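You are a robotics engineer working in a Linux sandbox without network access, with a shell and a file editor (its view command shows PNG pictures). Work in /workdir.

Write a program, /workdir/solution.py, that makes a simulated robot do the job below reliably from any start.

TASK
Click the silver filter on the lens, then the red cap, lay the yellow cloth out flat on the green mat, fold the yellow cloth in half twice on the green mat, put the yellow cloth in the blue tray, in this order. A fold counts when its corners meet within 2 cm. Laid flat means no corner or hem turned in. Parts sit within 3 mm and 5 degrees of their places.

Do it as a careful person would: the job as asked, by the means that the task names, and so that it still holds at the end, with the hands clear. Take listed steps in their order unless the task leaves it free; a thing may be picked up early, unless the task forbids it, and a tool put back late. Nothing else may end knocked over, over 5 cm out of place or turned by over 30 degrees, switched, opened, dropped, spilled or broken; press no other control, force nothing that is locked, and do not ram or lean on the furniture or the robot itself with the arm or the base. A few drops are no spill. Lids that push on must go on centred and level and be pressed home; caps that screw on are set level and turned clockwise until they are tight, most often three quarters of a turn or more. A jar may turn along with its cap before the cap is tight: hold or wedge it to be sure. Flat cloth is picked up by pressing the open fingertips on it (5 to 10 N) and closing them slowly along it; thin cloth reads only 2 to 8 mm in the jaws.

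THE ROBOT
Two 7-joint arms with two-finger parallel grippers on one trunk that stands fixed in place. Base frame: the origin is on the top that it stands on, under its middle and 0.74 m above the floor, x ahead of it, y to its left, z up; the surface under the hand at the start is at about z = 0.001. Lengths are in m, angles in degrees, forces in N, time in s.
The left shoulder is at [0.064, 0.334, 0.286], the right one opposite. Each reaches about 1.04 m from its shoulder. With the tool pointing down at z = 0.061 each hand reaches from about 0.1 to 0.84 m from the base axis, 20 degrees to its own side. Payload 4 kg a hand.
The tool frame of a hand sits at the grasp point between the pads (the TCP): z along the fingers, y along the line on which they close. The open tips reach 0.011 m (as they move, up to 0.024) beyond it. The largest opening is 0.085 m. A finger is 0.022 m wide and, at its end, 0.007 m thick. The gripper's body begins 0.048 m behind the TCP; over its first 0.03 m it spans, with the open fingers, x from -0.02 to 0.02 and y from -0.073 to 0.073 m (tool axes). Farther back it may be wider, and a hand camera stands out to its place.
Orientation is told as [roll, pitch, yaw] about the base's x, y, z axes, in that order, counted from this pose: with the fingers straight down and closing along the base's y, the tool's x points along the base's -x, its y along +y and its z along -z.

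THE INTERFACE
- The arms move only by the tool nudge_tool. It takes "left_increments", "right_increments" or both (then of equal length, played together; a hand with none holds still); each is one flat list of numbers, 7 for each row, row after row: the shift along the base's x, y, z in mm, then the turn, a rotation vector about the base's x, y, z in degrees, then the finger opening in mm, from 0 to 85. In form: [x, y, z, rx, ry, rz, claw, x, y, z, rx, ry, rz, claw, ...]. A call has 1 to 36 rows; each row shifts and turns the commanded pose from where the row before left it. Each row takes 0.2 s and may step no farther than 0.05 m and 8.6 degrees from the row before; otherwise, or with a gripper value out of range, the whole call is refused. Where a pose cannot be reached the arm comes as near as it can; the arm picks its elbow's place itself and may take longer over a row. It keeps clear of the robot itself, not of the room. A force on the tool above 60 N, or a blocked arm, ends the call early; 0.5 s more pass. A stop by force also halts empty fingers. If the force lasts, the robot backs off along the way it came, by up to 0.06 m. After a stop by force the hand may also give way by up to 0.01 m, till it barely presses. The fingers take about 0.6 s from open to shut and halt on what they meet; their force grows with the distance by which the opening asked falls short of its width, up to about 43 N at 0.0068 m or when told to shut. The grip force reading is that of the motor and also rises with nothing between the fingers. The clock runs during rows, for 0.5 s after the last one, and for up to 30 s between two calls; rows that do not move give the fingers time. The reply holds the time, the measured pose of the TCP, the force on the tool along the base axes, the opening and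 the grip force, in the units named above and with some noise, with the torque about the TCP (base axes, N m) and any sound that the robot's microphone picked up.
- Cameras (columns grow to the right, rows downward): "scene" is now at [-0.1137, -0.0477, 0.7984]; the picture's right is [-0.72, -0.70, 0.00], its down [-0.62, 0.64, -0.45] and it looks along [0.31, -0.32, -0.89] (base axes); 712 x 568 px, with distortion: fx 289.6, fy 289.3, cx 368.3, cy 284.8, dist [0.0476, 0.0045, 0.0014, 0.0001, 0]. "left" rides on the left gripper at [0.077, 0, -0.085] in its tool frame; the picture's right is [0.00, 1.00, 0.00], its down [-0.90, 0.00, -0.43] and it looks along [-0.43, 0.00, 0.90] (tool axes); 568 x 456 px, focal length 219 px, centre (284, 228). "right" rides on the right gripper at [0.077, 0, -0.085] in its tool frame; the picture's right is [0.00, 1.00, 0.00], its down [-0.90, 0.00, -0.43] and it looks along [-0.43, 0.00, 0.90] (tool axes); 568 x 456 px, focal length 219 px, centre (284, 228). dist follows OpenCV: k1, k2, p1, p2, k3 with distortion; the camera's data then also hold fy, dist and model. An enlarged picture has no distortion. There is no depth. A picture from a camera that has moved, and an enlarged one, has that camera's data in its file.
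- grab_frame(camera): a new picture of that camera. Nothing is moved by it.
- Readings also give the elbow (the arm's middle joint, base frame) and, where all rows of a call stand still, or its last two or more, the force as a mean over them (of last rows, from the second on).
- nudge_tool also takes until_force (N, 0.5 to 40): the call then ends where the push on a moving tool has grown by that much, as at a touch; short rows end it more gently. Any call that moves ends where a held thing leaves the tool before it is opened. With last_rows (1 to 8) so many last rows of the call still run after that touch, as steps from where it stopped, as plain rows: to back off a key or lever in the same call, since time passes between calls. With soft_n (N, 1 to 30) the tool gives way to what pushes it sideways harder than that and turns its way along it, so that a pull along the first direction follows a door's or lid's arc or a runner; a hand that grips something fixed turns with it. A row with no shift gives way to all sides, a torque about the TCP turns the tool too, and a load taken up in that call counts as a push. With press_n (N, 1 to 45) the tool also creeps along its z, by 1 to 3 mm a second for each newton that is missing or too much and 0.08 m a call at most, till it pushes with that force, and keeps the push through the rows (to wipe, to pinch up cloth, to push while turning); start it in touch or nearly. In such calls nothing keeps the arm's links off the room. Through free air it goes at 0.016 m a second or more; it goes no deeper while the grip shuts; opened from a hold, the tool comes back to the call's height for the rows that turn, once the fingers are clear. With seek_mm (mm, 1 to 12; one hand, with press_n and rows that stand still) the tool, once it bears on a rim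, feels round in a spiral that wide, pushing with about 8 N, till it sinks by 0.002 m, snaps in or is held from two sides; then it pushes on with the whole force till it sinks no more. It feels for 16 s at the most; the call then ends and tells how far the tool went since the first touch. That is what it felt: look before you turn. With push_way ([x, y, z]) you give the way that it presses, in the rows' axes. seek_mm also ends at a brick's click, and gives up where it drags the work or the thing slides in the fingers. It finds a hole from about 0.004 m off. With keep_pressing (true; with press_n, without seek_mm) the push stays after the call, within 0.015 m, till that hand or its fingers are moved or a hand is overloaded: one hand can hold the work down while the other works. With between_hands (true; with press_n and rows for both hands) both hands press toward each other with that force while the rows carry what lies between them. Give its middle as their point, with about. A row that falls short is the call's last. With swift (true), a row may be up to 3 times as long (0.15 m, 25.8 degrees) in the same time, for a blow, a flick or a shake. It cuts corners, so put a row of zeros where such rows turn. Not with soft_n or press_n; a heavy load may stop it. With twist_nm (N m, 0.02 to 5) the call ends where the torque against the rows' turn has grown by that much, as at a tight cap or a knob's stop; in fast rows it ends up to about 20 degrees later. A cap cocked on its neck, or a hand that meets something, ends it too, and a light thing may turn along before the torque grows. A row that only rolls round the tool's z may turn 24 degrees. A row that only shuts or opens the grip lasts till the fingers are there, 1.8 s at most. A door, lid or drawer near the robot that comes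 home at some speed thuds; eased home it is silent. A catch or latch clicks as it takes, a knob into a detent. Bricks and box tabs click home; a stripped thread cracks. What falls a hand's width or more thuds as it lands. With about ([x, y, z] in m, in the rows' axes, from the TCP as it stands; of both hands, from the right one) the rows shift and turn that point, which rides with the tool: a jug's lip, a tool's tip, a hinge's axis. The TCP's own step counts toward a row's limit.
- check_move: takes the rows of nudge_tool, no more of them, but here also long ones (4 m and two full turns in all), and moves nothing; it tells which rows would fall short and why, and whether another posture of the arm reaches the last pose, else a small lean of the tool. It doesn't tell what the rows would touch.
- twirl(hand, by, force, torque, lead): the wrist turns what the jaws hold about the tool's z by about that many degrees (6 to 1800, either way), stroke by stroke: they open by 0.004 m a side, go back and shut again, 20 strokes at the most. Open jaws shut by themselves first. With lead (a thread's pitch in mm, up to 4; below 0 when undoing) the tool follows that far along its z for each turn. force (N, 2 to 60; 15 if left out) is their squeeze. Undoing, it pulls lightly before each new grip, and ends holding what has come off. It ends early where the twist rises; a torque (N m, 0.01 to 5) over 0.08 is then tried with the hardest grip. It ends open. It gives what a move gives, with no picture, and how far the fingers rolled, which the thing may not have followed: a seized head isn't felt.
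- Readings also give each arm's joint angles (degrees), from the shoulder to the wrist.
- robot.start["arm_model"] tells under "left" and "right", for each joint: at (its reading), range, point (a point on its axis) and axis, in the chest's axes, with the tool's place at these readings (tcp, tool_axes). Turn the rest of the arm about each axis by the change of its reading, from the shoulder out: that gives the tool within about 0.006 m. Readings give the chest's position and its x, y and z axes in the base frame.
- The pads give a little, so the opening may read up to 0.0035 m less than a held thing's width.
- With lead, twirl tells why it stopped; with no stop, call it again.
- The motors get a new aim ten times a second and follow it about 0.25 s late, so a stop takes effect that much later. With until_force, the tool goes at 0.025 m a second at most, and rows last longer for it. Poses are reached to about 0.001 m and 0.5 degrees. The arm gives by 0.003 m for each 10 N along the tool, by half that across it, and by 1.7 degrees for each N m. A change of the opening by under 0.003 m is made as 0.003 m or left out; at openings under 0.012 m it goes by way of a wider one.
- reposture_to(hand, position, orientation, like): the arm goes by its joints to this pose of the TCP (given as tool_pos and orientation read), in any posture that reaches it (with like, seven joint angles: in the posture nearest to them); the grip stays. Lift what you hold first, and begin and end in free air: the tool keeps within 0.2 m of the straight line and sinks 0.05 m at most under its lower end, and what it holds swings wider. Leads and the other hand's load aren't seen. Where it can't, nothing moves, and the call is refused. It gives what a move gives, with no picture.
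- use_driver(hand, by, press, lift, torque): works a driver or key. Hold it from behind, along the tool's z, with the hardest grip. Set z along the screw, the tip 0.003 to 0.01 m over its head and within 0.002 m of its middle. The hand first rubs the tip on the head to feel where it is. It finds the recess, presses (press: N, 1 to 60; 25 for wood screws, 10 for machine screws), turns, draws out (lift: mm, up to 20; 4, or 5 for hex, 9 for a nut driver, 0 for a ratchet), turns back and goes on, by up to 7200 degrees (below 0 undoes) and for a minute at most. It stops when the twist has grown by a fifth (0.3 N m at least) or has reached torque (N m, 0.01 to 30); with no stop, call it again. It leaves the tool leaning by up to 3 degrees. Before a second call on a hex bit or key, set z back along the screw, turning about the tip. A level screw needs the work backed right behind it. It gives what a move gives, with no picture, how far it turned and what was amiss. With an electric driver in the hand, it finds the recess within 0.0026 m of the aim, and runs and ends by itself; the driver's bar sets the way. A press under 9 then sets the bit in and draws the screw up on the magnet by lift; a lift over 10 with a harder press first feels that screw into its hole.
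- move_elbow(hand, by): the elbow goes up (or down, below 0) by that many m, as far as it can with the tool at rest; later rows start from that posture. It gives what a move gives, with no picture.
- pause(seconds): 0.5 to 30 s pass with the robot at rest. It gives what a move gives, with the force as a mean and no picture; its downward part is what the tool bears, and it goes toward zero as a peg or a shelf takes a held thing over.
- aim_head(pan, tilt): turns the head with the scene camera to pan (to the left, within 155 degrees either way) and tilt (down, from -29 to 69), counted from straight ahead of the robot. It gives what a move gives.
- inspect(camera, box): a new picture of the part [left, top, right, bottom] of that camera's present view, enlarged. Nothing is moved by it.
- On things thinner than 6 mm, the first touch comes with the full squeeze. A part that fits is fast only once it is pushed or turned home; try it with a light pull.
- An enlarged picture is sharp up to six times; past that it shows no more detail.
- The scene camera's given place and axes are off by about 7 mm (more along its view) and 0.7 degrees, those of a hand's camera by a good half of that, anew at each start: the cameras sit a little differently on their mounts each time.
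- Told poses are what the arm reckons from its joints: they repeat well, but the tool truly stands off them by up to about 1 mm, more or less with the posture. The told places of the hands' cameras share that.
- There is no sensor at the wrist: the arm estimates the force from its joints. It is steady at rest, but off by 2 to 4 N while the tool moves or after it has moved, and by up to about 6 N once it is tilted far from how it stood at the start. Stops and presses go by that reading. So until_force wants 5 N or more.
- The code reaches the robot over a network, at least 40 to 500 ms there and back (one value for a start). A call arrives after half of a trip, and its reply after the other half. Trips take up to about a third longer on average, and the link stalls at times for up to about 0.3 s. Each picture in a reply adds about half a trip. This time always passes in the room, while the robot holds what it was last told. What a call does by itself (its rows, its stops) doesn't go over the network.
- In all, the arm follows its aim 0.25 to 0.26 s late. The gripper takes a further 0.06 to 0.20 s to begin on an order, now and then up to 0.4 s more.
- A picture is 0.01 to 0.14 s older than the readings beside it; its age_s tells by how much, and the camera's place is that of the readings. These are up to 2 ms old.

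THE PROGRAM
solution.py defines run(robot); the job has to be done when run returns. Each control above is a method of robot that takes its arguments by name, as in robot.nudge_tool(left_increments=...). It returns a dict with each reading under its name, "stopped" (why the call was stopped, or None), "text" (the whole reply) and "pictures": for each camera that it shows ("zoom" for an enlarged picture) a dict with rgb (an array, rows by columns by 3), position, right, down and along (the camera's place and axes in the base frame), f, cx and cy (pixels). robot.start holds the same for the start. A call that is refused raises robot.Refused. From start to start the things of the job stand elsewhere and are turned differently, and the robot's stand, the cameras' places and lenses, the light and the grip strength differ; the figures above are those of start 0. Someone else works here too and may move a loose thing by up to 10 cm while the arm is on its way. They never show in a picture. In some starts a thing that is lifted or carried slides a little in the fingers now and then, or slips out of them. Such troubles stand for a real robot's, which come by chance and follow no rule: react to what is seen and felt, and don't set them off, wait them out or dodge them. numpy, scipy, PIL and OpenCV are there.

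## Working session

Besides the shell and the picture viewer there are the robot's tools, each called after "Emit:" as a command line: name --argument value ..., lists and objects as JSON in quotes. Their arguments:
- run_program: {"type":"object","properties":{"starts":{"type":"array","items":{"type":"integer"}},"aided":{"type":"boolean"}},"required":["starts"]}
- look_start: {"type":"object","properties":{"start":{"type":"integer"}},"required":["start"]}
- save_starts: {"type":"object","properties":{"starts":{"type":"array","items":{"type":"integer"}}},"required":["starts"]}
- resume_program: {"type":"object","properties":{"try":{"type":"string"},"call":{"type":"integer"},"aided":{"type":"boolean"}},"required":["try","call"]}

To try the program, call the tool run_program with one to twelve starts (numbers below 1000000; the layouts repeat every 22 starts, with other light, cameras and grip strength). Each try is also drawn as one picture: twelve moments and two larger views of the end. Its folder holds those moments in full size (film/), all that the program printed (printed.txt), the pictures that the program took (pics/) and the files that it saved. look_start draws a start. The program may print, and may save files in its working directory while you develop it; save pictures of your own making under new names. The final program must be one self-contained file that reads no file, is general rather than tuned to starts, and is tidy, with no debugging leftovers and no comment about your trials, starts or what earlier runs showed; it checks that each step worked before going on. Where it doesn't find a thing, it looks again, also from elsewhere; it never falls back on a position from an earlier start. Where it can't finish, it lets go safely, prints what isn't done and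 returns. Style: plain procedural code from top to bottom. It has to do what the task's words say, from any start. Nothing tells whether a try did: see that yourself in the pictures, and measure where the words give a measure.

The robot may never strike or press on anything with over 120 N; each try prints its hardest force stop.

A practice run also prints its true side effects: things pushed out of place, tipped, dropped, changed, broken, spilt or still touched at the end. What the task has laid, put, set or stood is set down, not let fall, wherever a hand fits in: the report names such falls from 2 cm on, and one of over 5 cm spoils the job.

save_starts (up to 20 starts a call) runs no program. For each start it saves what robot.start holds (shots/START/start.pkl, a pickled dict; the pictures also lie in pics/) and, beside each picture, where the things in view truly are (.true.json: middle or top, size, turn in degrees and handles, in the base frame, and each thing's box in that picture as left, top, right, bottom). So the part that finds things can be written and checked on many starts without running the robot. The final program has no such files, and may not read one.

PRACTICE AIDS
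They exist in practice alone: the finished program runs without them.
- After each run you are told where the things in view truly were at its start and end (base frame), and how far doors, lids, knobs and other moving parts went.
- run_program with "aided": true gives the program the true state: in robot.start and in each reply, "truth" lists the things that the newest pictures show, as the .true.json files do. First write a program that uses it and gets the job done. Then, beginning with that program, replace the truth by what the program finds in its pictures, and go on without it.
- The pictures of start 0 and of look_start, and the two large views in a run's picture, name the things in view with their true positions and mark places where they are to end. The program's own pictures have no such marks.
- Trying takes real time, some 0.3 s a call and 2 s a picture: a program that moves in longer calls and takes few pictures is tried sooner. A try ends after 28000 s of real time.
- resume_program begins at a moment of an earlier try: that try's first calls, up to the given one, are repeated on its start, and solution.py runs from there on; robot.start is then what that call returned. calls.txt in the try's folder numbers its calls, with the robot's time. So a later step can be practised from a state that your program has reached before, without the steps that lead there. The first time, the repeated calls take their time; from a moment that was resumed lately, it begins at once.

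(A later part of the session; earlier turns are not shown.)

```bash
cd /workdir; cat dev/q36.py; echo ------; cat dev/q35.py; echo -----; cat dev/dbg.py; echo ----; cat dev/q22.py
```

```text
B = 64
def bite(layers): return B if layers == 2 else 32
def rel(tag):
    t = truth(robot.grab_frame(camera='scene'))
    if not t: return print(tag, None)
    E = np.array(t['own_corners'])[IDX]; o = E[0, :2]
    print(tag.ljust(8), ' '.join('%d,%d,%d' % (1000 * (p[:2] - o) @ WAY, 1000 * (o[0] - p[0]), 1000 * p[2]) for p in E), '| hand', ' '.join('%d,%d,%d' % (1000 * (where(h)[:2] - o) @ WAY, 1000 * (o[0] - where(h)[0]), 1000 * where(h)[2]) for h in HANDS if where(h)[2] < 0.25), [round(1e4 * readings[h + '_gripper_width']) for h in HANDS])
def order_corners():
    global IDX, WAY
    C = np.array(truth(robot.grab_frame(camera='scene'))['own_corners']); WAY = np.array([0, np.sign(bench['tray'][1] - bench['lane'])])
    k = np.argsort(-C[:, :2] @ WAY); a = sorted(k[:2], key=lambda i: C[i, 2]); other_end = lambda i: [j for j in k[2:] if (j - i) % 2][0]
    IDX = [a[0], a[1], other_end(a[1]), other_end(a[0])]
def iron(corner, way, along):
    plans = [plan_pinches({hand: (corner - 0.02 * way, way, 0)}) for hand in HANDS]
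    (hand, pose), = min(plans, key=lambda plan: plan[0])[1].items()
    pose = at_height(pose, MAT_Z + 4 * LAYER / 1000)
    park(other(hand)); rise(hand, 0.1); swing(hand, backed_off(pose, 0.1))
    picture(hand, [*corner, 0], 2)
    for inset in (0.042, 0.012):
        stroke = jaw_way(shifted(placed(pose, corner + inset * along - 0.085 * way), z=0.003), -way, 85, -4)[-2::-1]
        move({hand: [stroke[0] + [0, 0, z, 0, 0, 0, 0] for z in (0.04, 0.012, 0.004)]}, 0.03)
        move({hand: stroke[:1] * 3 + stroke + stroke[-1:]}, press_n=7, push_way=[0, 0, -1])
        move({hand: [shifted(where(hand), z=0.04)]}); rel('stroked')
        pat = placed(pose, corner + inset * along - 0.028 * way)
        move({hand: [gripping(shifted(pat, z=z), 6) for z in (0.035, 0.035, 0.035, 0.012, 0, 0, 0.05)]}, 0.012); rel('patted')
    picture(hand, [*corner, 0], 2)
    if along[0] < 0:
        pat = placed(pose, corner + 0.012 * along - 0.02 * way)
        move({hand: [gripping(shifted(pat, z=z), 6) for z in (0.012, 0.002)]}, 0.012)
        press_down(hand, 25, 36); press_down(hand, 25, 36); move({hand: [shifted(where(hand), z=0.05)]}); rel('long')
        note(robot.pause(seconds=10)); rel('later')
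def fold_again(outline):
    corners = quadrangle(outline)
    order = (3, 2, 0, 1) if bench['tray'][1] < bench['lane'] else (1, 0, 2, 3)
    held, ends = (dict(zip(HANDS, corners[list(pair)])) for pair in (order[:2], order[2:]))
    way = direction(sum(ends.values()) - sum(held.values()))
    along = {hand: direction(held[other(hand)] - held[hand]) for hand in HANDS}
    insets = {hand: 0.025 if held[hand][0] > corners[:, 0].mean() else 0.045 for hand in HANDS}
    spots = {hand: hem_spot(outline, held[hand] + insets[hand] * along[hand], way, 2) for hand in HANDS}
    cost, poses = plan_pinches(spots, [{hand: [*(spots[hand][0] + 0.15 * way), 0.012, 0] for hand in HANDS}])
    pinch(poses, hem_ways(spots), bite(2) + 8, 2); rel('pinched'); [picture(h, where(h)[:3], 2) for h in HANDS]
    def targets(expected, within):
        return {hand: see_corner(hand, expected[hand], way - along[hand], within)[0] for hand in HANDS}
    def between(ends):
        return sum(ends[hand] + insets[hand] * along[hand] for hand in HANDS) / 2
    middle, half, yaws = held_line()
    carry([abreast(middle - 0.045 * way, 0.22, half, yaws)], 0.02); rel('up')
    ends = targets({hand: held[hand] + 0.18 * way for hand in HANDS}, 0.06)
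    carry([abreast(between(ends) - 0.19 * way, 0.11, half, yaws)], 0.02)
    ends = targets(ends, 0.04)
    half = direction(ends['left'] - ends['right']) * length(half)
    carry([abreast(between(ends) - back * way, z, half, yaws) for back, z in ((0.14, 0.09), (0.09, 0.045))])
    ends = targets(ends, 0.025)
    half = direction(ends['left'] - ends['right']) * length(half)
    way = direction(way - (way @ direction(half)) * direction(half))
    landing = between(ends) - (B - 8) / 1000 * way
    def stroke(steps):
        return [abreast(landing + ahead / 1000 * way, MAT_Z + 0.004 + z / 1000, half, yaws, *width) for ahead, z, *width in steps]
    carry(stroke([(0, 7)])); rel('landed'); [picture(h, where(h)[:3], 2) for h in HANDS]
    guide(stroke([(4, 7, 12), (14, 16, 24), (30, 30, 30), (50, 42, 30), (55, 70, 30)]), 0.009); rel('released'); [picture(h, [*ends[h], 0], 2) for h in HANDS]
    clear_hands()
    for hand, sign in zip(HANDS, (1, -1)):
        iron(ends[hand], way, sign * direction(half))
def run(r):
    begin(r); restore_any()
    outline = see_cloth(); order_corners(); rel('strip')
    fold_again(outline)
    outline = see_cloth(); rel('square')
------
import builtins, sys
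def print(*a, **k):
    with open('log.txt', 'a') as f: builtins.print(*a, **k, file=f)
def caller(n=2): return sys._getframe(n).f_code.co_name
_guide = guide
def guide(goals, *a, **k):
    f = sys._getframe(1); n = f.f_code.co_name; L = f.f_locals
    if n == 'fold_again':
        tcs('landed')
        print('  HANDS', str([mm(where(h)[:2]) for h in HANDS] + [mm(L['ends'][h]) for h in HANDS] + [mm(L['way'])]).replace(' ', ''))
    if n == 'fold_once':
        tcs('released'); [picture(h, [*L['ends'][h][0], 0], 2) for h in HANDS]
    if n == 'into_tray': tcs('down')
    r = _guide(goals, *a, **k)
    if n == 'fold_again': tcs('released')
    return r
_let_go = let_go
def let_go(inw, *a, **k):
    f = sys._getframe(2); L = f.f_locals
    if f.f_code.co_name == 'fold_once':
        tcs('landed')
        print('  HANDS', str([mm(where(h)[:2]) for h in HANDS] + [mm(L['ends'][h][0]) for h in HANDS] + [mm(L['way'])]).replace(' ', ''))
    _let_go(inw, *a, **k)
def run(r):
    global RELEASE
    begin(r); watch_cloth(LIMIT)
    trace('see_corner', lambda r, *a: str((mm(r[0]), bool(r[1]))).replace(' ', ''))
    _l = lies_in_tray
    def l(): print('  1 lies_in_tray', _l()); return True
    globals()['lies_in_tray'] = l
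    try:
        survey(); bench['lens'] = find_part('lens', bench['pics'])
        RELEASE = (8, 16)[int(bench['lens'][0] * 1000) % 2]; print('  {%d}' % RELEASE)
        put_cloth_away([])
    except KeyError: print('LIMIT')
    tcs('end')
-----

np.set_printoptions(precision=4, suppress=True, linewidth=200)
_play = play
def play(rows, **options):
    ok = _play(rows, **options)
    extra = [l for l in readings['text'].split('\n') if not l.startswith(('time', 'left_', 'right_', 'chest', 'head', 'left joints', 'right joints'))]
    if [e for e in extra if not e.startswith("stops so")] and 'as much as was asked' not in extra[0]: print('   !', readings['time'], str([e for e in extra if not e.startswith("stops so")])[:200])
    return ok
def say(h, tag=''):
    r = readings
    print(tag, 't', r['time'], h, where(h), 'F', r[h + '_force'], 'w', r[h + '_gripper_width'], r[h + '_grip_force'], 'q', r[h + '_joint angles'])
def truth(r, name='yellow cloth'):
    for t in r.get('truth', []):
        if t['name'] == name: return t
def begin(r):
    global robot
    robot = Counting(r)
    note(robot.start if 'left_tool_pos' in robot.start else robot.pause(seconds=0.5))
    for h in HANDS: opening[h] = 0.0 if readings[h + '_grip_force'] > 5 else min(85.0, 1000 * readings[h + '_gripper_width'])
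def trace(name, show=None):
    f = globals()[name]
    def w(*a, **k):
        r = f(*a, **k)
        print('  %.0f' % readings.get('time', 0), name, show(r, *a, **k) if show else r)
        return r
    globals()[name] = w
def tc(tag=''):
    t = truth(robot.grab_frame(camera='scene'))
    if t: print('  TRUE', tag, t['own_corners'], t['lies_open'], t['top_z'])
def rp(p): return [round(float(v), 3) for v in p[:3]] + [round(float(v)) for v in p[3:]]
def hs(): return [(rp(where(h)), readings[h + '_gripper_width'], readings[h + '_grip_force']) for h in HANDS]
def quick_survey():
    pics = [dict(robot.start['pictures'][n], name=n) for n in ('scene', 'left', 'right')]
    park('left'); pics += [overhead('right', (0.3, -0.25), 90)]
    bench.update(mat=calibrate(pics, rough_mat(pics)), clutter=clutter(pics), pics=pics)
    bench['lens'] = np.array(truth(robot.start, 'zoom lens')['centre'][:2])
import pickle, zlib, base64
def save_state():
    pickle.dump(({k: v for k, v in bench.items() if k not in ('pics', 'views', 'scene')}, mounts), open('state.pkl', 'wb'))
def restore():
    b, m = pickle.loads(zlib.decompress(base64.b64decode(STATE)))
    bench.update(b, pics=[]); mounts.update(m)
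def scene_zoom(p, mag=2.5):
    P = dict(robot.grab_frame(camera='scene')['pictures']['scene'], name='scene') if 'SC' not in globals() else SC
    globals()['SC'] = P
    u = to_pixels(P, np.array(p, float)); s = np.array([712, 568]) / mag
    c = np.clip(u - s / 2, 0, [712, 568] - s)
    t = truth(robot.inspect(camera='scene', box=[int(v) for v in (*c, *(c + s))]))
    if t: print('  TRUE', t['own_corners'], t['lies_open'], t['top_z'])
_T = Trouble
class Trouble(_T):
    def __init__(s, m):
        super().__init__(m); print('  TROUBLE %.0f' % readings.get('time', 0), m, str(hs()).replace(' ', ''))
def mm(a): return (1000 * np.array(a)).round().astype(int).tolist()
def watch_cloth(limit=99):
    n = [0]
    def sc(O):
        t = truth(robot.grab_frame(camera='scene')); save_state()
        Q = quadrangle(O); n[0] += 1
        out = 'a%.3f' % area_of(O), mm(np.linalg.norm(Q - np.roll(Q, -1, 0), axis=1)), t and (t['lies_open'], mm(t['own_corners']))
        out = str(out).replace(' ', '').replace("'", '')
        if n[0] > limit: print('  see_cloth', out); raise KeyError
        return '#%d ' % CALLS[0] + out
    trace('see_cloth', lambda r: sc(r))
    _p = pinch
    def p(poses, *a):
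        import sys
        f = sys._getframe(1); nm = f.f_code.co_name
        if nm == 'lay_along': nm = 'lay_out' if f.f_locals['track'][0][1] == 0.3 else 'draw_open'
        if nm.startswith('fold'): nm = 'fold'
        print('   ', nm, str([(*mm(q[:2]), *rp(q)[3:]) for q in poses.values()]).replace(' ', ''), ''.join('h' if np.any(v) else 'f' for v in a[0].values()) if nm in ('draw_open', 'untwist') else '', end=' ')
        _p(poses, *a); print([round(1e4 * readings[h + '_gripper_width']) for h in poses])
    globals()['pinch'] = p
    _l = let_go
    def l(inw, width=46, lift=0.08, **o):
        if lift == 0.02: print('miss', list(inw), end=' ')
        _l(inw, width, lift, **o)
    globals()['let_go'] = l
    _d = put_cloth_down
    def d():
        import sys
        if not isinstance(sys.exc_info()[1], _T):
            import traceback; print('  REFUSED', sys.exc_info()[1], [f.name for f in traceback.extract_tb(sys.exc_info()[2])])
        _d()
    globals()['put_cloth_down'] = d
CALLS = [0]
class Counting:
    def __init__(s, r): s.r = r; s.start = r.start; s.Refused = r.Refused
    def __getattr__(s, n):
        def f(**k):
            out = getattr(s.r, n)(**k); CALLS[0] += 1
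            return out
        return f
def tcs(tag=''):
    t = truth(robot.grab_frame(camera='scene'))
    print('  TRUE', tag, t and str(mm(t['own_corners'])).replace(' ', ''), t and t['lies_open'])
def restore_any():
    lens = np.array(truth(robot.grab_frame(camera='scene'), 'zoom lens')['centre'][:2])
    b, m = min(pickle.loads(zlib.decompress(base64.b64decode(STATES))), key=lambda s: length(s[0]['lens'] - lens))
    bench.update(b, pics=[]); mounts.update(m)
----
import builtins
def print(*a, **k):
    with open('log.txt', 'a') as f: builtins.print(*a, **k, file=f)
_run = run
_guide = guide
def guide(goals, *a, **k):
    import sys
    f = sys._getframe(1)
    if f.f_code.co_name == 'fold_again':
        tcs('landed'); L = f.f_locals
        print('  HANDS', str([mm(where(h)[:2]) for h in HANDS] + [mm(L['ends'][h]) for h in HANDS] + [mm(L['way'])]).replace(' ', ''))
    r = _guide(goals, *a, **k)
    if f.f_code.co_name == 'fold_again': tcs('released')
    return r
def run(r):
    watch_cloth(LIMIT)
    trace('click_on', lambda res, n, *_: n + ' #%d' % CALLS[0])
    trace('lies_in_tray')
    try: _run(Counting(r))
    except KeyError: print('LIMIT')
    tcs('end')
```

```bash
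cd /workdir; sed -n '/laying the cloth flat/,/into the tray/p' dev/src_v3/e_cloth.py; cat dev/src_v3/f_main.py
```

```text
# ---------------------------------------------------------------- laying the cloth flat

NEAREST = 0.074      # how near to the camera mast the cloth can hang


def choose_workplace():
    """Where the cloth is to lie: its far hem, and its middle along y, straight ahead of what stands on the mat."""
    mat = bench['mat']
    lane = min((0.0, FOOT['right'][1], FOOT['left'][1]), key=lambda y: abs(y - mat[1]))
    edge = mat[0] + mat[3] / 2
    room = (mat[4] - SIDE) / 2 - 0.03
    away = np.sign(mat[1] - bench['lens'][1])
    lane = away * max(away * lane, away * bench['lens'][1] + SIDE / 2 + 0.08)
    bench.update(lane=np.clip(lane, mat[1] - room, mat[1] + room), far=np.clip(NEAREST + SIDE, edge - 0.02, edge - 0.005))


def tip_pairs(outline):
    """Pairs of tips for the right and the left hand, those first that look most like the ends of one hem.

    With each comes the turn that sets it across, and whether it is the clean far hem of a cloth that lies well open."""
    pairs = []
    for right, left in permutations(tips_of(outline), 2):
        across = left[0] - right[0]
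        turn = wrapped(90 - heading(across))
        if length(across) > 0.16 and abs(turn) < 100:
            far = area_of(outline) > 0.55 and abs(turn) < 45 and unit(-turn) @ (right[0] - outline.mean(axis=0)) > 0.06
            clean = far and 0.315 < length(across) < 0.365 and all(
                tip[3] and abs(wrapped(heading(tip[1]) + turn - way)) < 22 for tip, way in ((right, 135), (left, 225)))
            cost = (((length(across) - 0.34) / 0.035) ** 2 + (turn / 70) ** 2 - 6 * far - 3 * clean
                    + sum((max(tip[2] - 90, 0) / 15) ** 2 for tip in (right, left)))
            pairs.append((cost, {'right': right, 'left': left}, turn, clean))
    return [pair[1:] for pair in sorted(pairs, key=lambda pair: pair[0])]


def lay_along(track, turns, taut):
    """Stretches the held cloth, to this width at most, and takes it through the track's x and z."""
    middle, half, yaws = held_line()
    carry([abreast(middle, 0.08, half, yaws)])
    if length(half) < taut / 2:
        carry([abreast(middle, 0.08, direction(half) * taut / 2, yaws)], 0.003, until_force=7)
    half = np.array([0, length(held_line()[1]) - 0.002])
    yaws = {hand: yaws[hand] + turns[hand] for hand in HANDS}
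    carry([abreast(np.array([x, bench['lane']]), z, half, yaws) for x, z in track])


def track_goals(track, turns, width):
    return [abreast(np.array([x, bench['lane']]), z, np.array([0, width / 2]), turns) for x, z in (track[1], track[-1])]


def draw_open(tips, turn):
    """Lifts the cloth by two tips till it hangs free and lays it toward the robot; tells whether they were in reach.

    The way down is shallow at first, so that the mat combs the two free corners out to the far side."""
    far, turns = bench['far'], dict.fromkeys(HANDS, turn)
    track = [(0.3, 0.2), (far + 0.015, 0.34), (far + 0.015, 0.29), (far - 0.075, 0.247), (far - 0.218, 0.17),
             (max(far - 0.315, 0.125), 0.015)]
    spots = {}
    for hand, (tip, inward, *_) in tips.items():
        for depth in (0.045, 0.07, 0.095):
            spots[hand] = tip + depth * inward, inward
            if plan_pinches({hand: spots[hand]}, 40)[0] < 4:
                break
    cost, poses = plan_pinches(spots, 40, track_goals(track, turns, 0.27))
    if cost < 20:
        pinch(poses, dict.fromkeys(HANDS, NO_WAY), 48)
        lay_along(track, turns, 0.288)
        let_go(dict.fromkeys(HANDS, NO_WAY), 48, press_n=4, push_way=[0, 0, -1])
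    return cost < 20


def lay_out(outline, tips):
    """Lifts the cloth by its far hem and lays it flat, away from the robot; tells whether the hem was in reach."""
    near, far = max(bench['far'] - SIDE, NEAREST), bench['far'] - 0.025
    track = [(0.3, 0.3), (near, 0.36), (near, 0.335), (far - 0.02, 0.04), (far, 0.012), (far, 0.005)]
    inset, spots = 0.028, {}
    for hand, bend in zip(HANDS, (45, -45)):
        tip, way = tips[hand][0], heading(tips[hand][1])
        spots[hand] = hem_spot(outline, tip + inset * unit(way - bend), unit(way + bend))
    turns = {hand: wrapped(180 - heading(inward)) for hand, (_, inward) in spots.items()}
    cost, poses = plan_pinches(spots, 0, track_goals(track, turns, SIDE - 2 * inset))
    if cost < 20:
        pinch(poses, {hand: inward for hand, (_, inward) in spots.items()}, bite(1) + 8)
        lay_along(track, turns, SIDE - 2 * inset)
        let_go(dict.fromkeys(HANDS, unit(180)))
    return cost < 20


def open_further(outline, laid_out):
    """Lays the cloth out if it is ready for that and was not just laid out, else draws it open; tells which."""
    for tips, turn, clean in tip_pairs(outline)[:6]:
        if clean and not laid_out and lay_out(outline, tips):
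            return True
        if draw_open(tips, turn):
            return False
    raise Trouble("the cloth's corners are out of reach")


# ---------------------------------------------------------------- folding

def iron(corner, way, along, layers):
    """Flattens the curled hem at a corner: one finger pins the cloth, the other strokes outward as the jaws open."""
    plans = [plan_pinches({hand: (corner - 0.02 * way, way)}) for hand in HANDS]
    (hand, pose), = min(plans, key=lambda plan: plan[0])[1].items()
    pose = at_height(pose, MAT_Z + layers * LAYER / 1000)
    park(other(hand))
    rise(hand, 0.1)
    swing(hand, backed_off(pose, 0.1))
    for inset in (0.042, 0.012):
        stroke = jaw_way(shifted(placed(pose, corner + inset * along - 0.065 * way), z=0.003), -way, 85, -8)[-2::-1]
        move({hand: [stroke[0] + [0, 0, z, 0, 0, 0, 0] for z in (0.04, 0.012, 0.004)]}, 0.03)
        move({hand: stroke[:1] * 3 + stroke + stroke[-1:]}, press_n=7, push_way=[0, 0, -1])
        pat = placed(pose, corner + inset * along - 0.016 * way)
        move({hand: [shifted(where(hand), z=0.03)] + [gripping(shifted(pat, z=z), 6) for z in (0.035, 0.035, 0.035, 0.012, 0, 0, 0.035)]}, 0.012)


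def fold(outline, times):
    """The first fold goes toward the robot, the second toward the tray."""
    corners = quadrangle(outline)
    order = (1, 2, 0, 3) if times == 1 else (3, 2, 0, 1) if bench['tray'][1] < bench['lane'] else (1, 0, 2, 3)
    held, ends = (dict(zip(HANDS, corners[list(pair)])) for pair in (order[:2], order[2:]))
    way = direction(sum(ends.values()) - sum(held.values()))
    along = {hand: direction(held[other(hand)] - held[hand]) for hand in HANDS}
    insets = {hand: 0.025 if times == 2 and held[hand][0] > corners[:, 0].mean() else 0.045 for hand in HANDS}
    spots = {hand: hem_spot(outline, held[hand] + insets[hand] * along[hand], way, times) for hand in HANDS}
    cost, poses = plan_pinches(spots, 0, [{hand: [*(spots[hand][0] + 0.15 * way), 0.012, 0] for hand in HANDS}])
    if cost > 40:
        raise Trouble("the cloth's corners are out of reach")
    pinch(poses, dict.fromkeys(HANDS, way), bite(times) + 8, times)

    def targets(expected, within):
        return {hand: see_corner(hand, expected[hand], way - along[hand], within) for hand in HANDS}

    def between(ends):
        return sum(ends[hand] + insets[hand] * along[hand] for hand in HANDS) / 2

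    # Lifted straight up, the cloth draws its other end along, into easy reach.
    middle, half, yaws = held_line()
    back = 0.025 if times == 2 else np.clip(bench['far'] + 0.014 - middle[0], 0, 0.15)
    carry([abreast(middle - back * way, 0.23 + 0.005 * times, half, yaws)], 0.02)
    ends = targets({hand: held[hand] + (0.205 - back) * way for hand in HANDS}, 0.06)
    carry([abreast(between(ends) - 0.175 * way, 0.13, half, yaws)], 0.02)
    ends = targets(ends, 0.04)
    half = direction(ends['left'] - ends['right']) * length(half)
    way = direction(way - (way @ direction(half)) * direction(half))
    landing = between(ends) - (0.021 + 0.007 * times) * way
    if times == 1:      # The lower layer is left to peep out where the next fold is taken up, or the fingers would miss it.
        landing += [0, 0.008 * np.sign(bench['tray'][1] - bench['lane'])]

    def stroke(steps):
        return [abreast(landing + ahead / 1000 * way, MAT_Z + 0.002 * times + z / 1000, half, yaws, *width) for ahead, z, *width in steps]

    carry(stroke([(-100, 107), (0, 7)]))
    # The rear finger tips the standing hem over.
    guide(stroke([(4, 7, 12), (14, 14, 24), (26, 28, 30), (30, 50, 30)]), 0.009)
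    clear_hands()
    for hand, sign in zip(HANDS, (1, -1)):
        iron(ends[hand], way, sign * direction(half), 2 * times)


# ---------------------------------------------------------------- into the tray


# ---------------------------------------------------------------- the job

def fit_part(name):
    shunned = []
    for tries_left in reversed(range(7)):
        try:
            return click_on(name, shunned)
        except (Trouble, robot.Refused):
            if not tries_left:
                raise
            for hand in HANDS:
                rise(hand)
            survey()


def put_cloth_away(left_to_do):
    """Looks at the cloth and does what comes next, till it lies folded in the tray."""
    bench['tray'] = find_tray()
    choose_workplace()
    folds, laid_out = 0, False       # what the cloth should have had done to it by now
    for round_ in range(18):
        try:
            outline = see_cloth()
            if folds == 2 and lies_folded(outline, 2):
                left_to_do[:] = STEPS[4:]
                into_tray(outline)
                if lies_in_tray():
                    return
            elif folds and lies_folded(outline, 1):
                folds = 2
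                fold(outline, 2)
            elif lies_flat(outline, 0.975 - 0.004 * round_):
                left_to_do[:], folds, laid_out = STEPS[3:], 1, False
                fold(outline, 1)
            else:
                left_to_do[:], folds = STEPS[2:], 0
                laid_out = open_further(outline, laid_out)
        except (Trouble, robot.Refused):
            laid_out = False
            put_cloth_down()
    raise Trouble('too many tries with the cloth')


STEPS = ['click the filter on the lens', 'click the cap on', 'lay the cloth flat', 'fold the cloth twice',
         'put the cloth in the tray']


def run(the_robot):
    global robot
    robot = the_robot
    note(robot.start)
    opening.update(dict.fromkeys(HANDS, 85))
    left_to_do = list(STEPS)
    try:
        survey()
        for name in ('filter', 'cap'):
            fit_part(name)
            left_to_do.pop(0)
        put_cloth_away(left_to_do)
    except (Trouble, robot.Refused) as trouble:
        print(f'Stopped, as {trouble}. Not done: {"; ".join(left_to_do)}.')
    for hand in HANDS:
        rise(hand)
```

```bash
cd /workdir; cat dev/fs.py; python3 dev/fs.py 102 1; python3 dev/fs.py 102 2; python3 dev/lg.py 102 | sed 's/{[0-9]* see_corner[^}]*}//g' | cut -c1-900
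```

```text
import sys,glob,re,ast,numpy as np
# per fold: corners relative to the right hand's landing place: (ahead, aside, z)
for R in sorted(glob.glob('/workdir/runs/%s_*'%sys.argv[1]),key=lambda r:int(r.split('start')[1])):
    L=[l.strip() for l in open(R+'/log.txt')]
    for i,l in enumerate(L):
        if not l.startswith('HANDS'): continue
        hr,hl,er,el,way=map(np.array,ast.literal_eval(l.split()[1])); way=way/1000
        second=abs(way[1])>0.7
        if second!=(sys.argv[2]=='2'): continue
        h,e=(hr,er) if hr[0]<hl[0] or not second else (hl,el)
        side=np.array([-way[1],way[0]]); side*=np.sign(side@(hr+hl-2*h))
        st=[]
        for m in L[i-1:]:
            q=re.match(r'TRUE (\w+) (\[\S+)',m) or re.search(r'(see_cloth).*,(\[\[.*\]\])\)\)',m)
            if q: st.append((q[1],np.array(ast.literal_eval(q[2]))))
            if 'see_cloth' in m: break
        ref=st[0][1]; order=np.argsort(ref[:,2])
        o=ref[order[0],:2] if second else e
        print(R.split('start')[1].ljust(2),'hand %d seen %d,%d'%((h-o)@way,(e-o)@way,(e-o)@side),end=' ')
        for n,C in st:
            idx=range(4) if second else [k for k in range(4) if np.linalg.norm(ref[k,:2]-e)<120]
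            print('|',n[0],' '.join('%d,%d,%d'%((C[k,:2]-o)@way,(C[k,:2]-o)@side,C[k,2]) for k in idx),end=' ')
        print()
0  hand -27 seen 0,0 | l 5,3,4 -35,1,13 | r 5,3,3 -9,4,31 | s 11,3,3 1,-1,17 
1  hand -27 seen 0,0 | l 3,0,7 -44,0,11 | r 3,0,6 -19,-3,28 | s 4,0,5 -2,-7,14 
2  hand -28 seen 0,0 | l -5,2,5 -40,0,13 | r -4,2,3 -10,-4,20 | s -6,0,3 -6,-9,14 
4  hand -26 seen 0,0 | l -21,-3,17 3,-2,3 | r 5,2,27 3,-2,3 | s 47,6,16 4,-2,3 
6  hand -27 seen 0,0 | l 0,0,3 -39,7,21 | r 1,0,3 -17,3,23 | s 0,-2,4 -17,-1,16 
8  hand -28 seen 0,0 | l -8,7,15 -38,2,15 | r -7,7,14 -18,0,23 | s 0,3,5 8,-2,18 
10 hand -27 seen 0,0 | l 3,2,4 -45,2,12 | r 4,2,4 -16,-1,23 | s 4,1,3 -7,-5,14 
11 hand -28 seen 0,0 | l 3,2,5 -39,0,14 | r 3,2,3 -10,-1,23 | s 2,0,3 -5,-6,16 
12 hand -27 seen 0,0 | l 2,0,6 -37,-4,16 | r 2,-1,5 -13,-6,24 | s 0,-7,4 -6,-10,17 
13 hand -27 seen 0,0 | l 0,1,4 -39,1,13 | r 1,1,3 -14,0,23 | s 2,0,3 -5,-4,16 
16 hand -28 seen 0,0 | l 2,0,4 -36,0,15 | r 2,0,4 -9,-1,20 | s 2,0,4 0,-2,13 
0  hand -34 seen 1,1 | l 0,0,3 -3,6,16 -47,28,26 -44,6,13 | r 0,0,3 -1,5,13 6,24,13 -11,7,29 | s -3,-2,3 -4,2,10 4,24,5 0,4,19 
1  hand -22 seen 12,8 | l 0,0,5 3,4,15 -28,8,39 -48,22,15 | r 0,0,5 4,2,7 4,2,10 0,12,21 | s -1,0,5 3,2,6 4,1,8 -3,7,13 
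2  hand -24 seen 11,0 | l 0,0,3 3,-3,13 -24,3,43 -28,16,12 | r 0,0,3 3,-5,7 6,-1,7 -13,17,24 | s -2,0,3 2,-6,6 5,-1,6 -8,9,20 
4  hand -41 seen -6,-35 | l -6,-41,14 0,0,3 -57,-32,14 -65,-19,22 | r -6,-42,14 0,0,3 -42,-32,27 -8,-34,18 | s -8,-47,9 0,0,3 -34,-39,20 -10,-38,11 
6  hand -34 seen 1,0 | l 0,0,4 -2,15,16 -19,5,34 -45,14,13 | r 0,0,4 -1,15,15 -3,0,11 -22,14,27 | s 0,0,4 -1,15,13 -2,0,10 -6,11,20 
10 hand -14 seen 20,18 | l 0,0,3 9,11,10 -3,13,30 -18,36,13 | r 0,0,3 10,10,5 13,4,5 -5,44,25 | s -1,0,3 9,9,5 10,0,6 21,35,18 
11 hand -27 seen 9,10 | l 0,0,3 1,4,14 -44,8,24 -54,20,10 | r -1,0,3 2,2,8 8,4,15 -6,5,25 | s -1,0,3 1,2,8 6,2,11 -7,0,15 
12 hand -26 seen 8,7 | l 0,0,4 1,3,13 -42,5,20 -42,8,18 | r 0,0,4 1,2,10 2,0,21 -10,5,24 | s 0,-3,4 1,-3,5 9,-11,5 16,-1,11 
13 hand -35 seen 0,0 | l 0,0,3 1,3,7 -49,2,15 -44,10,10 | r 0,0,3 1,3,5 22,4,9 -1,16,26 | s 0,-2,3 1,0,5 24,-5,5 3,3,11 
16 hand -29 seen 6,3 | l 0,0,4 0,1,11 -44,5,23 -53,12,12 | r 0,0,4 0,0,6 3,0,16 -10,-1,22 | s 0,0,4 1,0,7 4,0,13 -10,-4,14 
0| {TROUBLE 82 the fingers missed the filter } f#58 c#74 #83:0.44 D #105:0.84 L #126:1.02 F #167:0.53<12/18> F #208:0.26<27/27> I {685 lies_in_tray True} end<22/33>
1| f#37 c#53 #61:0.43 D #83:0.81 L #105:1.01 F #146:0.52<9/12> F #187:0.26<9/11> I {664 lies_in_tray True} end<11/14>
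2| f#32 c#47 #55:0.44 D #77:0.80 L #99:1.00 F #140:0.54<21/21> F #181:0.27<19/23> I {623 lies_in_tray True} end<20/25>
4| {TROUBLE 84 the fingers missed the filter } f#58 c#78 #86:0.42 D #108:0.79 D #130:0.79 L #152:0.99 F #193:0.50<44/46> F #234:0.28<52/55> D !{left  out of reach, approached as far as arm can: row 3 (row 3: arm would meet other arm} #256:0.28<259/259> D :0.33 {LIMIT} end<>
6| f#37 c#53 #62:0.43 D #84:0.72 D #106:0.58 Dmrmr #136:0.84 L #159:1.00 F #200:0.53<17/20> F #241:0.26<16/20> I {845 lies_in_tray True} end<15/18>
8| {TROUBLE 79 the fingers missed the filter } f#58 c#74 #83:0.43 D #105:0.85 L #126:1.01 F #167:0.52<13/16> D #189:0.23<349/349> D #211:0.32<352/352> D #233:0.33<342/342> D :0.32<348/348> {LIMIT} end<348/348>
10| f#32 !{heard: thud', ' 10 (right ): held thing left tool} {TROUBLE 127 the cap has slipped or the lens has moved } c#77 #85:0.43 D #107:0.82 L #128:1.01 F #169:0.54<31/31> F #210:0.27<42/45> I {706 lies_in_tray True} end<32/32>
11| f#32 c#47 #55:0.42 D #77:0.77 L #99:0.99 F #140:0.52<10/16> F #181:0.26<13/14> I {594 lies_in_tray True} end<19/22>
12| f#32 c#53 #62:0.43 D {TROUBLE 179 the cloth has slipped from the fingers } #80:0.42 D #102:0.67 Dmr #128:0.84 L #149:0.98 F #190:0.52<6/14> F #231:0.27<17/18> I {730 lies_in_tray True} end<17/19>
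13| f#32 {TROUBLE 110 the fingers missed the cap } c#73 #81:0.43 D #103:0.82 L #124:1.00 F #165:0.53<8/15> F #206:0.27<25/25> I {648 lies_in_tray True} end<29/29>
16| {TROUBLE 84 the fingers missed the filter } f#58 c#74 #85:0.43 D #107:0.87 L #128:1.02 F #169:0.52<3/9> F #210:0.26<14/15> I {683 lies_in_tray True} end<13/13>
21| f#32 c#47 #57:0.44 Dml !{5 (left ): held thing left tool} {TROUBLE 180 the cloth has slipped from the fingers } #82:0.41 D #105:0.32<400/400> DTROUBLE319theclothhasbeenmoved[([0.11,-0.16,0.067,211,-18,-11],0.0485,0.1),([0.145,0.138,0 #121:0.32<400/400> D #144:0.31<362/362> D #167:0.32<382/382> D #190:0.37 D :0.37 {LIMIT} end<>
```

```bash
cd /workdir; ls runs | sed 's/_start.*//' | sort -n | uniq -c | tail -16 | tr '\n' ' '; echo; for r in 105 108; do python3 dev/lg.py $r | sed 's/{[0-9]* see_corner[^}]*}//g; s/{TROUBLE [0-9]* the /{/g; s/!{[^}]*}//g' | cut -c1-420; done
```

```text
      1 095       1 096       1 097       1 098       1 099       1 100      12 101      12 102       8 103      10 104      12 105       1 106       1 107      12 108       1 109       1 110 
1| f#37 c#53 #61:0.43 Dhf #85:0.77 L #107:1.01 F #127:0.53<6/22> F #168:0.27<15/16> I {539 lies_in_tray True} end<18/18>
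3| f#32 c#47 #57:0.43 Dhf #83:0.80 L #106:1.02 F #126:0.53<29/30> Dhh #147:0.41 Dfh #168:0.64 L #189:1.00 F #209:0.53<27/27> Dhh #230:0.42 Dfh :0.57<257/257> {LIMIT} end<257/257>
4|  {filter has slipped or the lens has moved }  {filter has slipped or the lens has moved } f#88 c#103 #111:0.42 Dhf #133:0.72 Dhf #155:0.61 Dhh #177:0.97 F #197:0.51<25/25> F #238:0.26<17/18> I {756 lies_in_tray True} end<29/29>
5| f#32 {fingers missed the cap } {cap is no longer where it was } {cap is no longer where it was } {cap is no longer where it was } {cap is no longer where it was } {cap is no longer where it was } {cap is no longer where it was } {Stopped, as the cap is no longer where it was. Not done: click the cap on; lay the cloth flat; fold } end<>
7| f#32 c#48 #57:0.44 Dhf #79:0.78 L #101:0.99 F #121:0.57<33/35> Dhf #142:0.55<203/203> L #164:0.97 Dhh #186:0.93 L #207:1.03 F #227:0.54<27/27> F :0.28<30/30> {LIMIT} end<30/30>
8| f#32 c#48 #57:0.43 Dhf #79:0.71 Dff #101:0.70 Dhh #123:0.91 DfhmrmrmrTROUBLE393thefingersdidnotcatchthecloth[([0.419,- #150:0.89 Dhh!433.2['lefthandoutofreach,approachedasfarasthearmcan:row3(row3:thearmwouldmeettheothera {[24, 77]} #173:1.00 L #196:0.99 F #216:0.52<45/45> Dhh #241:0.70 Dhfmlml :0.76 {LIMIT} end<>
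9| f#32 c#48 #59:0.43 Dhf #81:0.77 L #104:0.94 Dhh #125:0.98 F #145:0.52<13/13> F #186:0.27<13/15> I {597 lies_in_tray True} end<12/12>
13| {fingers missed the filter } f#58 c#73 #81:0.43 Dhf #103:0.73 Dhf #128:0.88 L #151:0.99 F #171:0.53<20/20> Dhh #192:0.43 Dfh #213:0.53<304/304> Dhf #235:0.80 Dhh #257:0.82 Dhf :0.76 {LIMIT} end<>
14| f#32 c#48 #57:0.43 Dhf #81:0.77 L #104:1.01 F #124:0.54<25/27> F #165:0.27<193/196> Dff #187:0.26<194/194> UfmrmrmrTROUBLE608thefingersdidnotcatchthecloth[([0.238,-0 #211:0.29<206/206> DffmlmlmlTROUBLE674thefingersdidnotcatchthecloth[([0.19,-0.42 #238:0.31<191/192> Dff #260:0.27<270/270> Dfh :0.29<256/256> {LIMIT} end<256/256>
16| f#37  c#53 #64:0.43 Dhf!177.2['righthandoutofreach,approachedasfarasthearmcan:row1(row1:joint4atitsend(1isatthe {miss ['right', 'left']    ! 187.1 ['right hand out of reach, approached as far as the arm can: row 9} {[39, 31]} #94:0.85 L #116:1.01 F #136:0.53<32/32> Dhh #157:0.39 Dfh #179:0.65 Dhf #201:1.04 Dhf!559.2["lefthandoutofreach,approachedasfarasthearmcan:row2(row2:thearmwouldmeettherobot'   {miss ['left']
19| {fingers missed the filter } f#58 c#74 #83:0.43 Dhf #109:0.81 L #133:1.00 F #153:0.55<44/45> F #195:0.29<45/45> Dfh #217:0.31<127/127> Uf!667.2['stoppedinrow5(righthand):theheldthingleftthetool;thecommandedposeisnowthemeasured {miss ['right']    ! 677.3 ['stopped in row 4 (right hand): the held thing left the tool; the command} {miss ['right'] [46]} #245:0.23<210/210> Dffml!779.2['stoppedinrow9(lefthand):theheldt
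21| f#32 c#47 #57:0.45 Dfh #81:0.79 Dhh        #104:0.92 L!293.3['hardestpressofbase,trunkorarmsofar:36N']   {[27, 45]}          #129:1.02 F!361.3['hardestpressofbase,trunkorarmsofar:36N']   {[25, 27]}         #151:0.52<15/21> F!422.9['hardestpressofbase,trunkorarmsofar:36N']   {[53, 35]}                      #195:0.26<16/20> I!547.5['hardestpressofbase,trunkorarmsofar:36N']   {[47]}  {cloth has slipped from the fing
0| {{16}} #24:0.44 Dffmr  {cloth has slipped from the fingers } #46:0.42 Dhf #67:0.68 Dhf #93:0.79 Dhf #116:0.91 L #138:1.04 Dhh   #167:0.51<19/19> F  {cloth has slipped from the fingers } #189:0.49<16/16> Dhf  :0.86 {LIMIT} end<>
1| {{8}} #24:0.43 Dff #46:0.81 L #67:1.02 Dhh   #95:0.52<19/20> F       #139:0.29<32/32> Dfhmb #165:0.36 Uh #185:0.44 Dfh #206:0.45 Dff :0.38 {LIMIT} end<>
2| {{16}} #24:0.43 Dff #48:0.83 L #71:0.99 Dhh   #100:0.51<5/6> F       #144:0.26<34/35> I {1 lies_in_tray True} end<34/40>
4| {{16}} #24:0.42 Dff #46:0.68 Dhf #68:0.65 Dfhmr #94:0.87 L #116:0.99 Dhh   #144:0.50<11/11> F       #188:0.26<179/179> I {1 lies_in_tray True} end<166/167>
6| {{8}} #24:0.42 Dff #46:0.81 L #68:1.01 Dhh   #96:0.51<8/9> F       #140:0.27<12/18> I {1 lies_in_tray True} end<13/16>
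8| {{16}} #24:0.43 Dff #46:0.85 L #68:1.01 Dhh   #96:0.51<6/6> F       #140:0.28<27/30> Dhh #162:0.34 Uhmr #186:0.32<276/276> Dfh #208:0.30<322/322> Dff :0.31<277/282> {LIMIT} end<277/282>
10| {{16}} #24:0.43 Dff #46:0.78 L #68:1.00 Dhh   #96:0.52<7/7> F       #140:0.30<261/261> Dhh #162:0.41 Dffml #188:0.41 Dhf #210:0.92 L :1.00 {LIMIT} end<>
11| {{8}} #24:0.42 Dff #48:0.82 L #70:1.00 Dhh   #98:0.50<9/10> F       #142:0.27<25/25> I {1 lies_in_tray True} end<34/38>
12| {{8}} #24:0.43 Dff  {cloth has slipped from the fingers }  #43:0.45 Dhf #69:0.92 Dhf #96:0.88 L #119:0.99 Dhh #140:1.02 Dhh   #169:0.50<16/16> F       #213:0.27<33/35> I {1 lies_in_tray True} end<43/44>
13| {{8}} #24:0.43 Dff #46:0.71 Dhf #72:0.60 Dhf #95:0.85 Dhh #117:0.82 Dhf #139:0.53<255/255> Dff #161:0.59 Dhf #184:0.68 Dff :0.79 {LIMIT} end<>
16| {{16}} #26:0.43 Dff #48:0.87 L #69:1.02 Dhh   #97:0.51<10/10> F       #141:0.26<13/20> I {1 lies_in_tray True} end<23/28>
21| {{8}} #25:0.45 Dffml #53:0.81 DfhmrmrmrTROUBLE222thefingersdidnotcatchthecloth[([0.276,- #82:0.81 L #107:1.01 Dhh   #137:0.51<11/11> F       #184:0.27<164/164> I  {cloth has slipped from the fingers }      #208:0.23<144/144> I!606.8['hardestpressofbase,trunkorarmsofar:46N']   {[75]}     {1 lies_in_tray False} end<93/97>
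```

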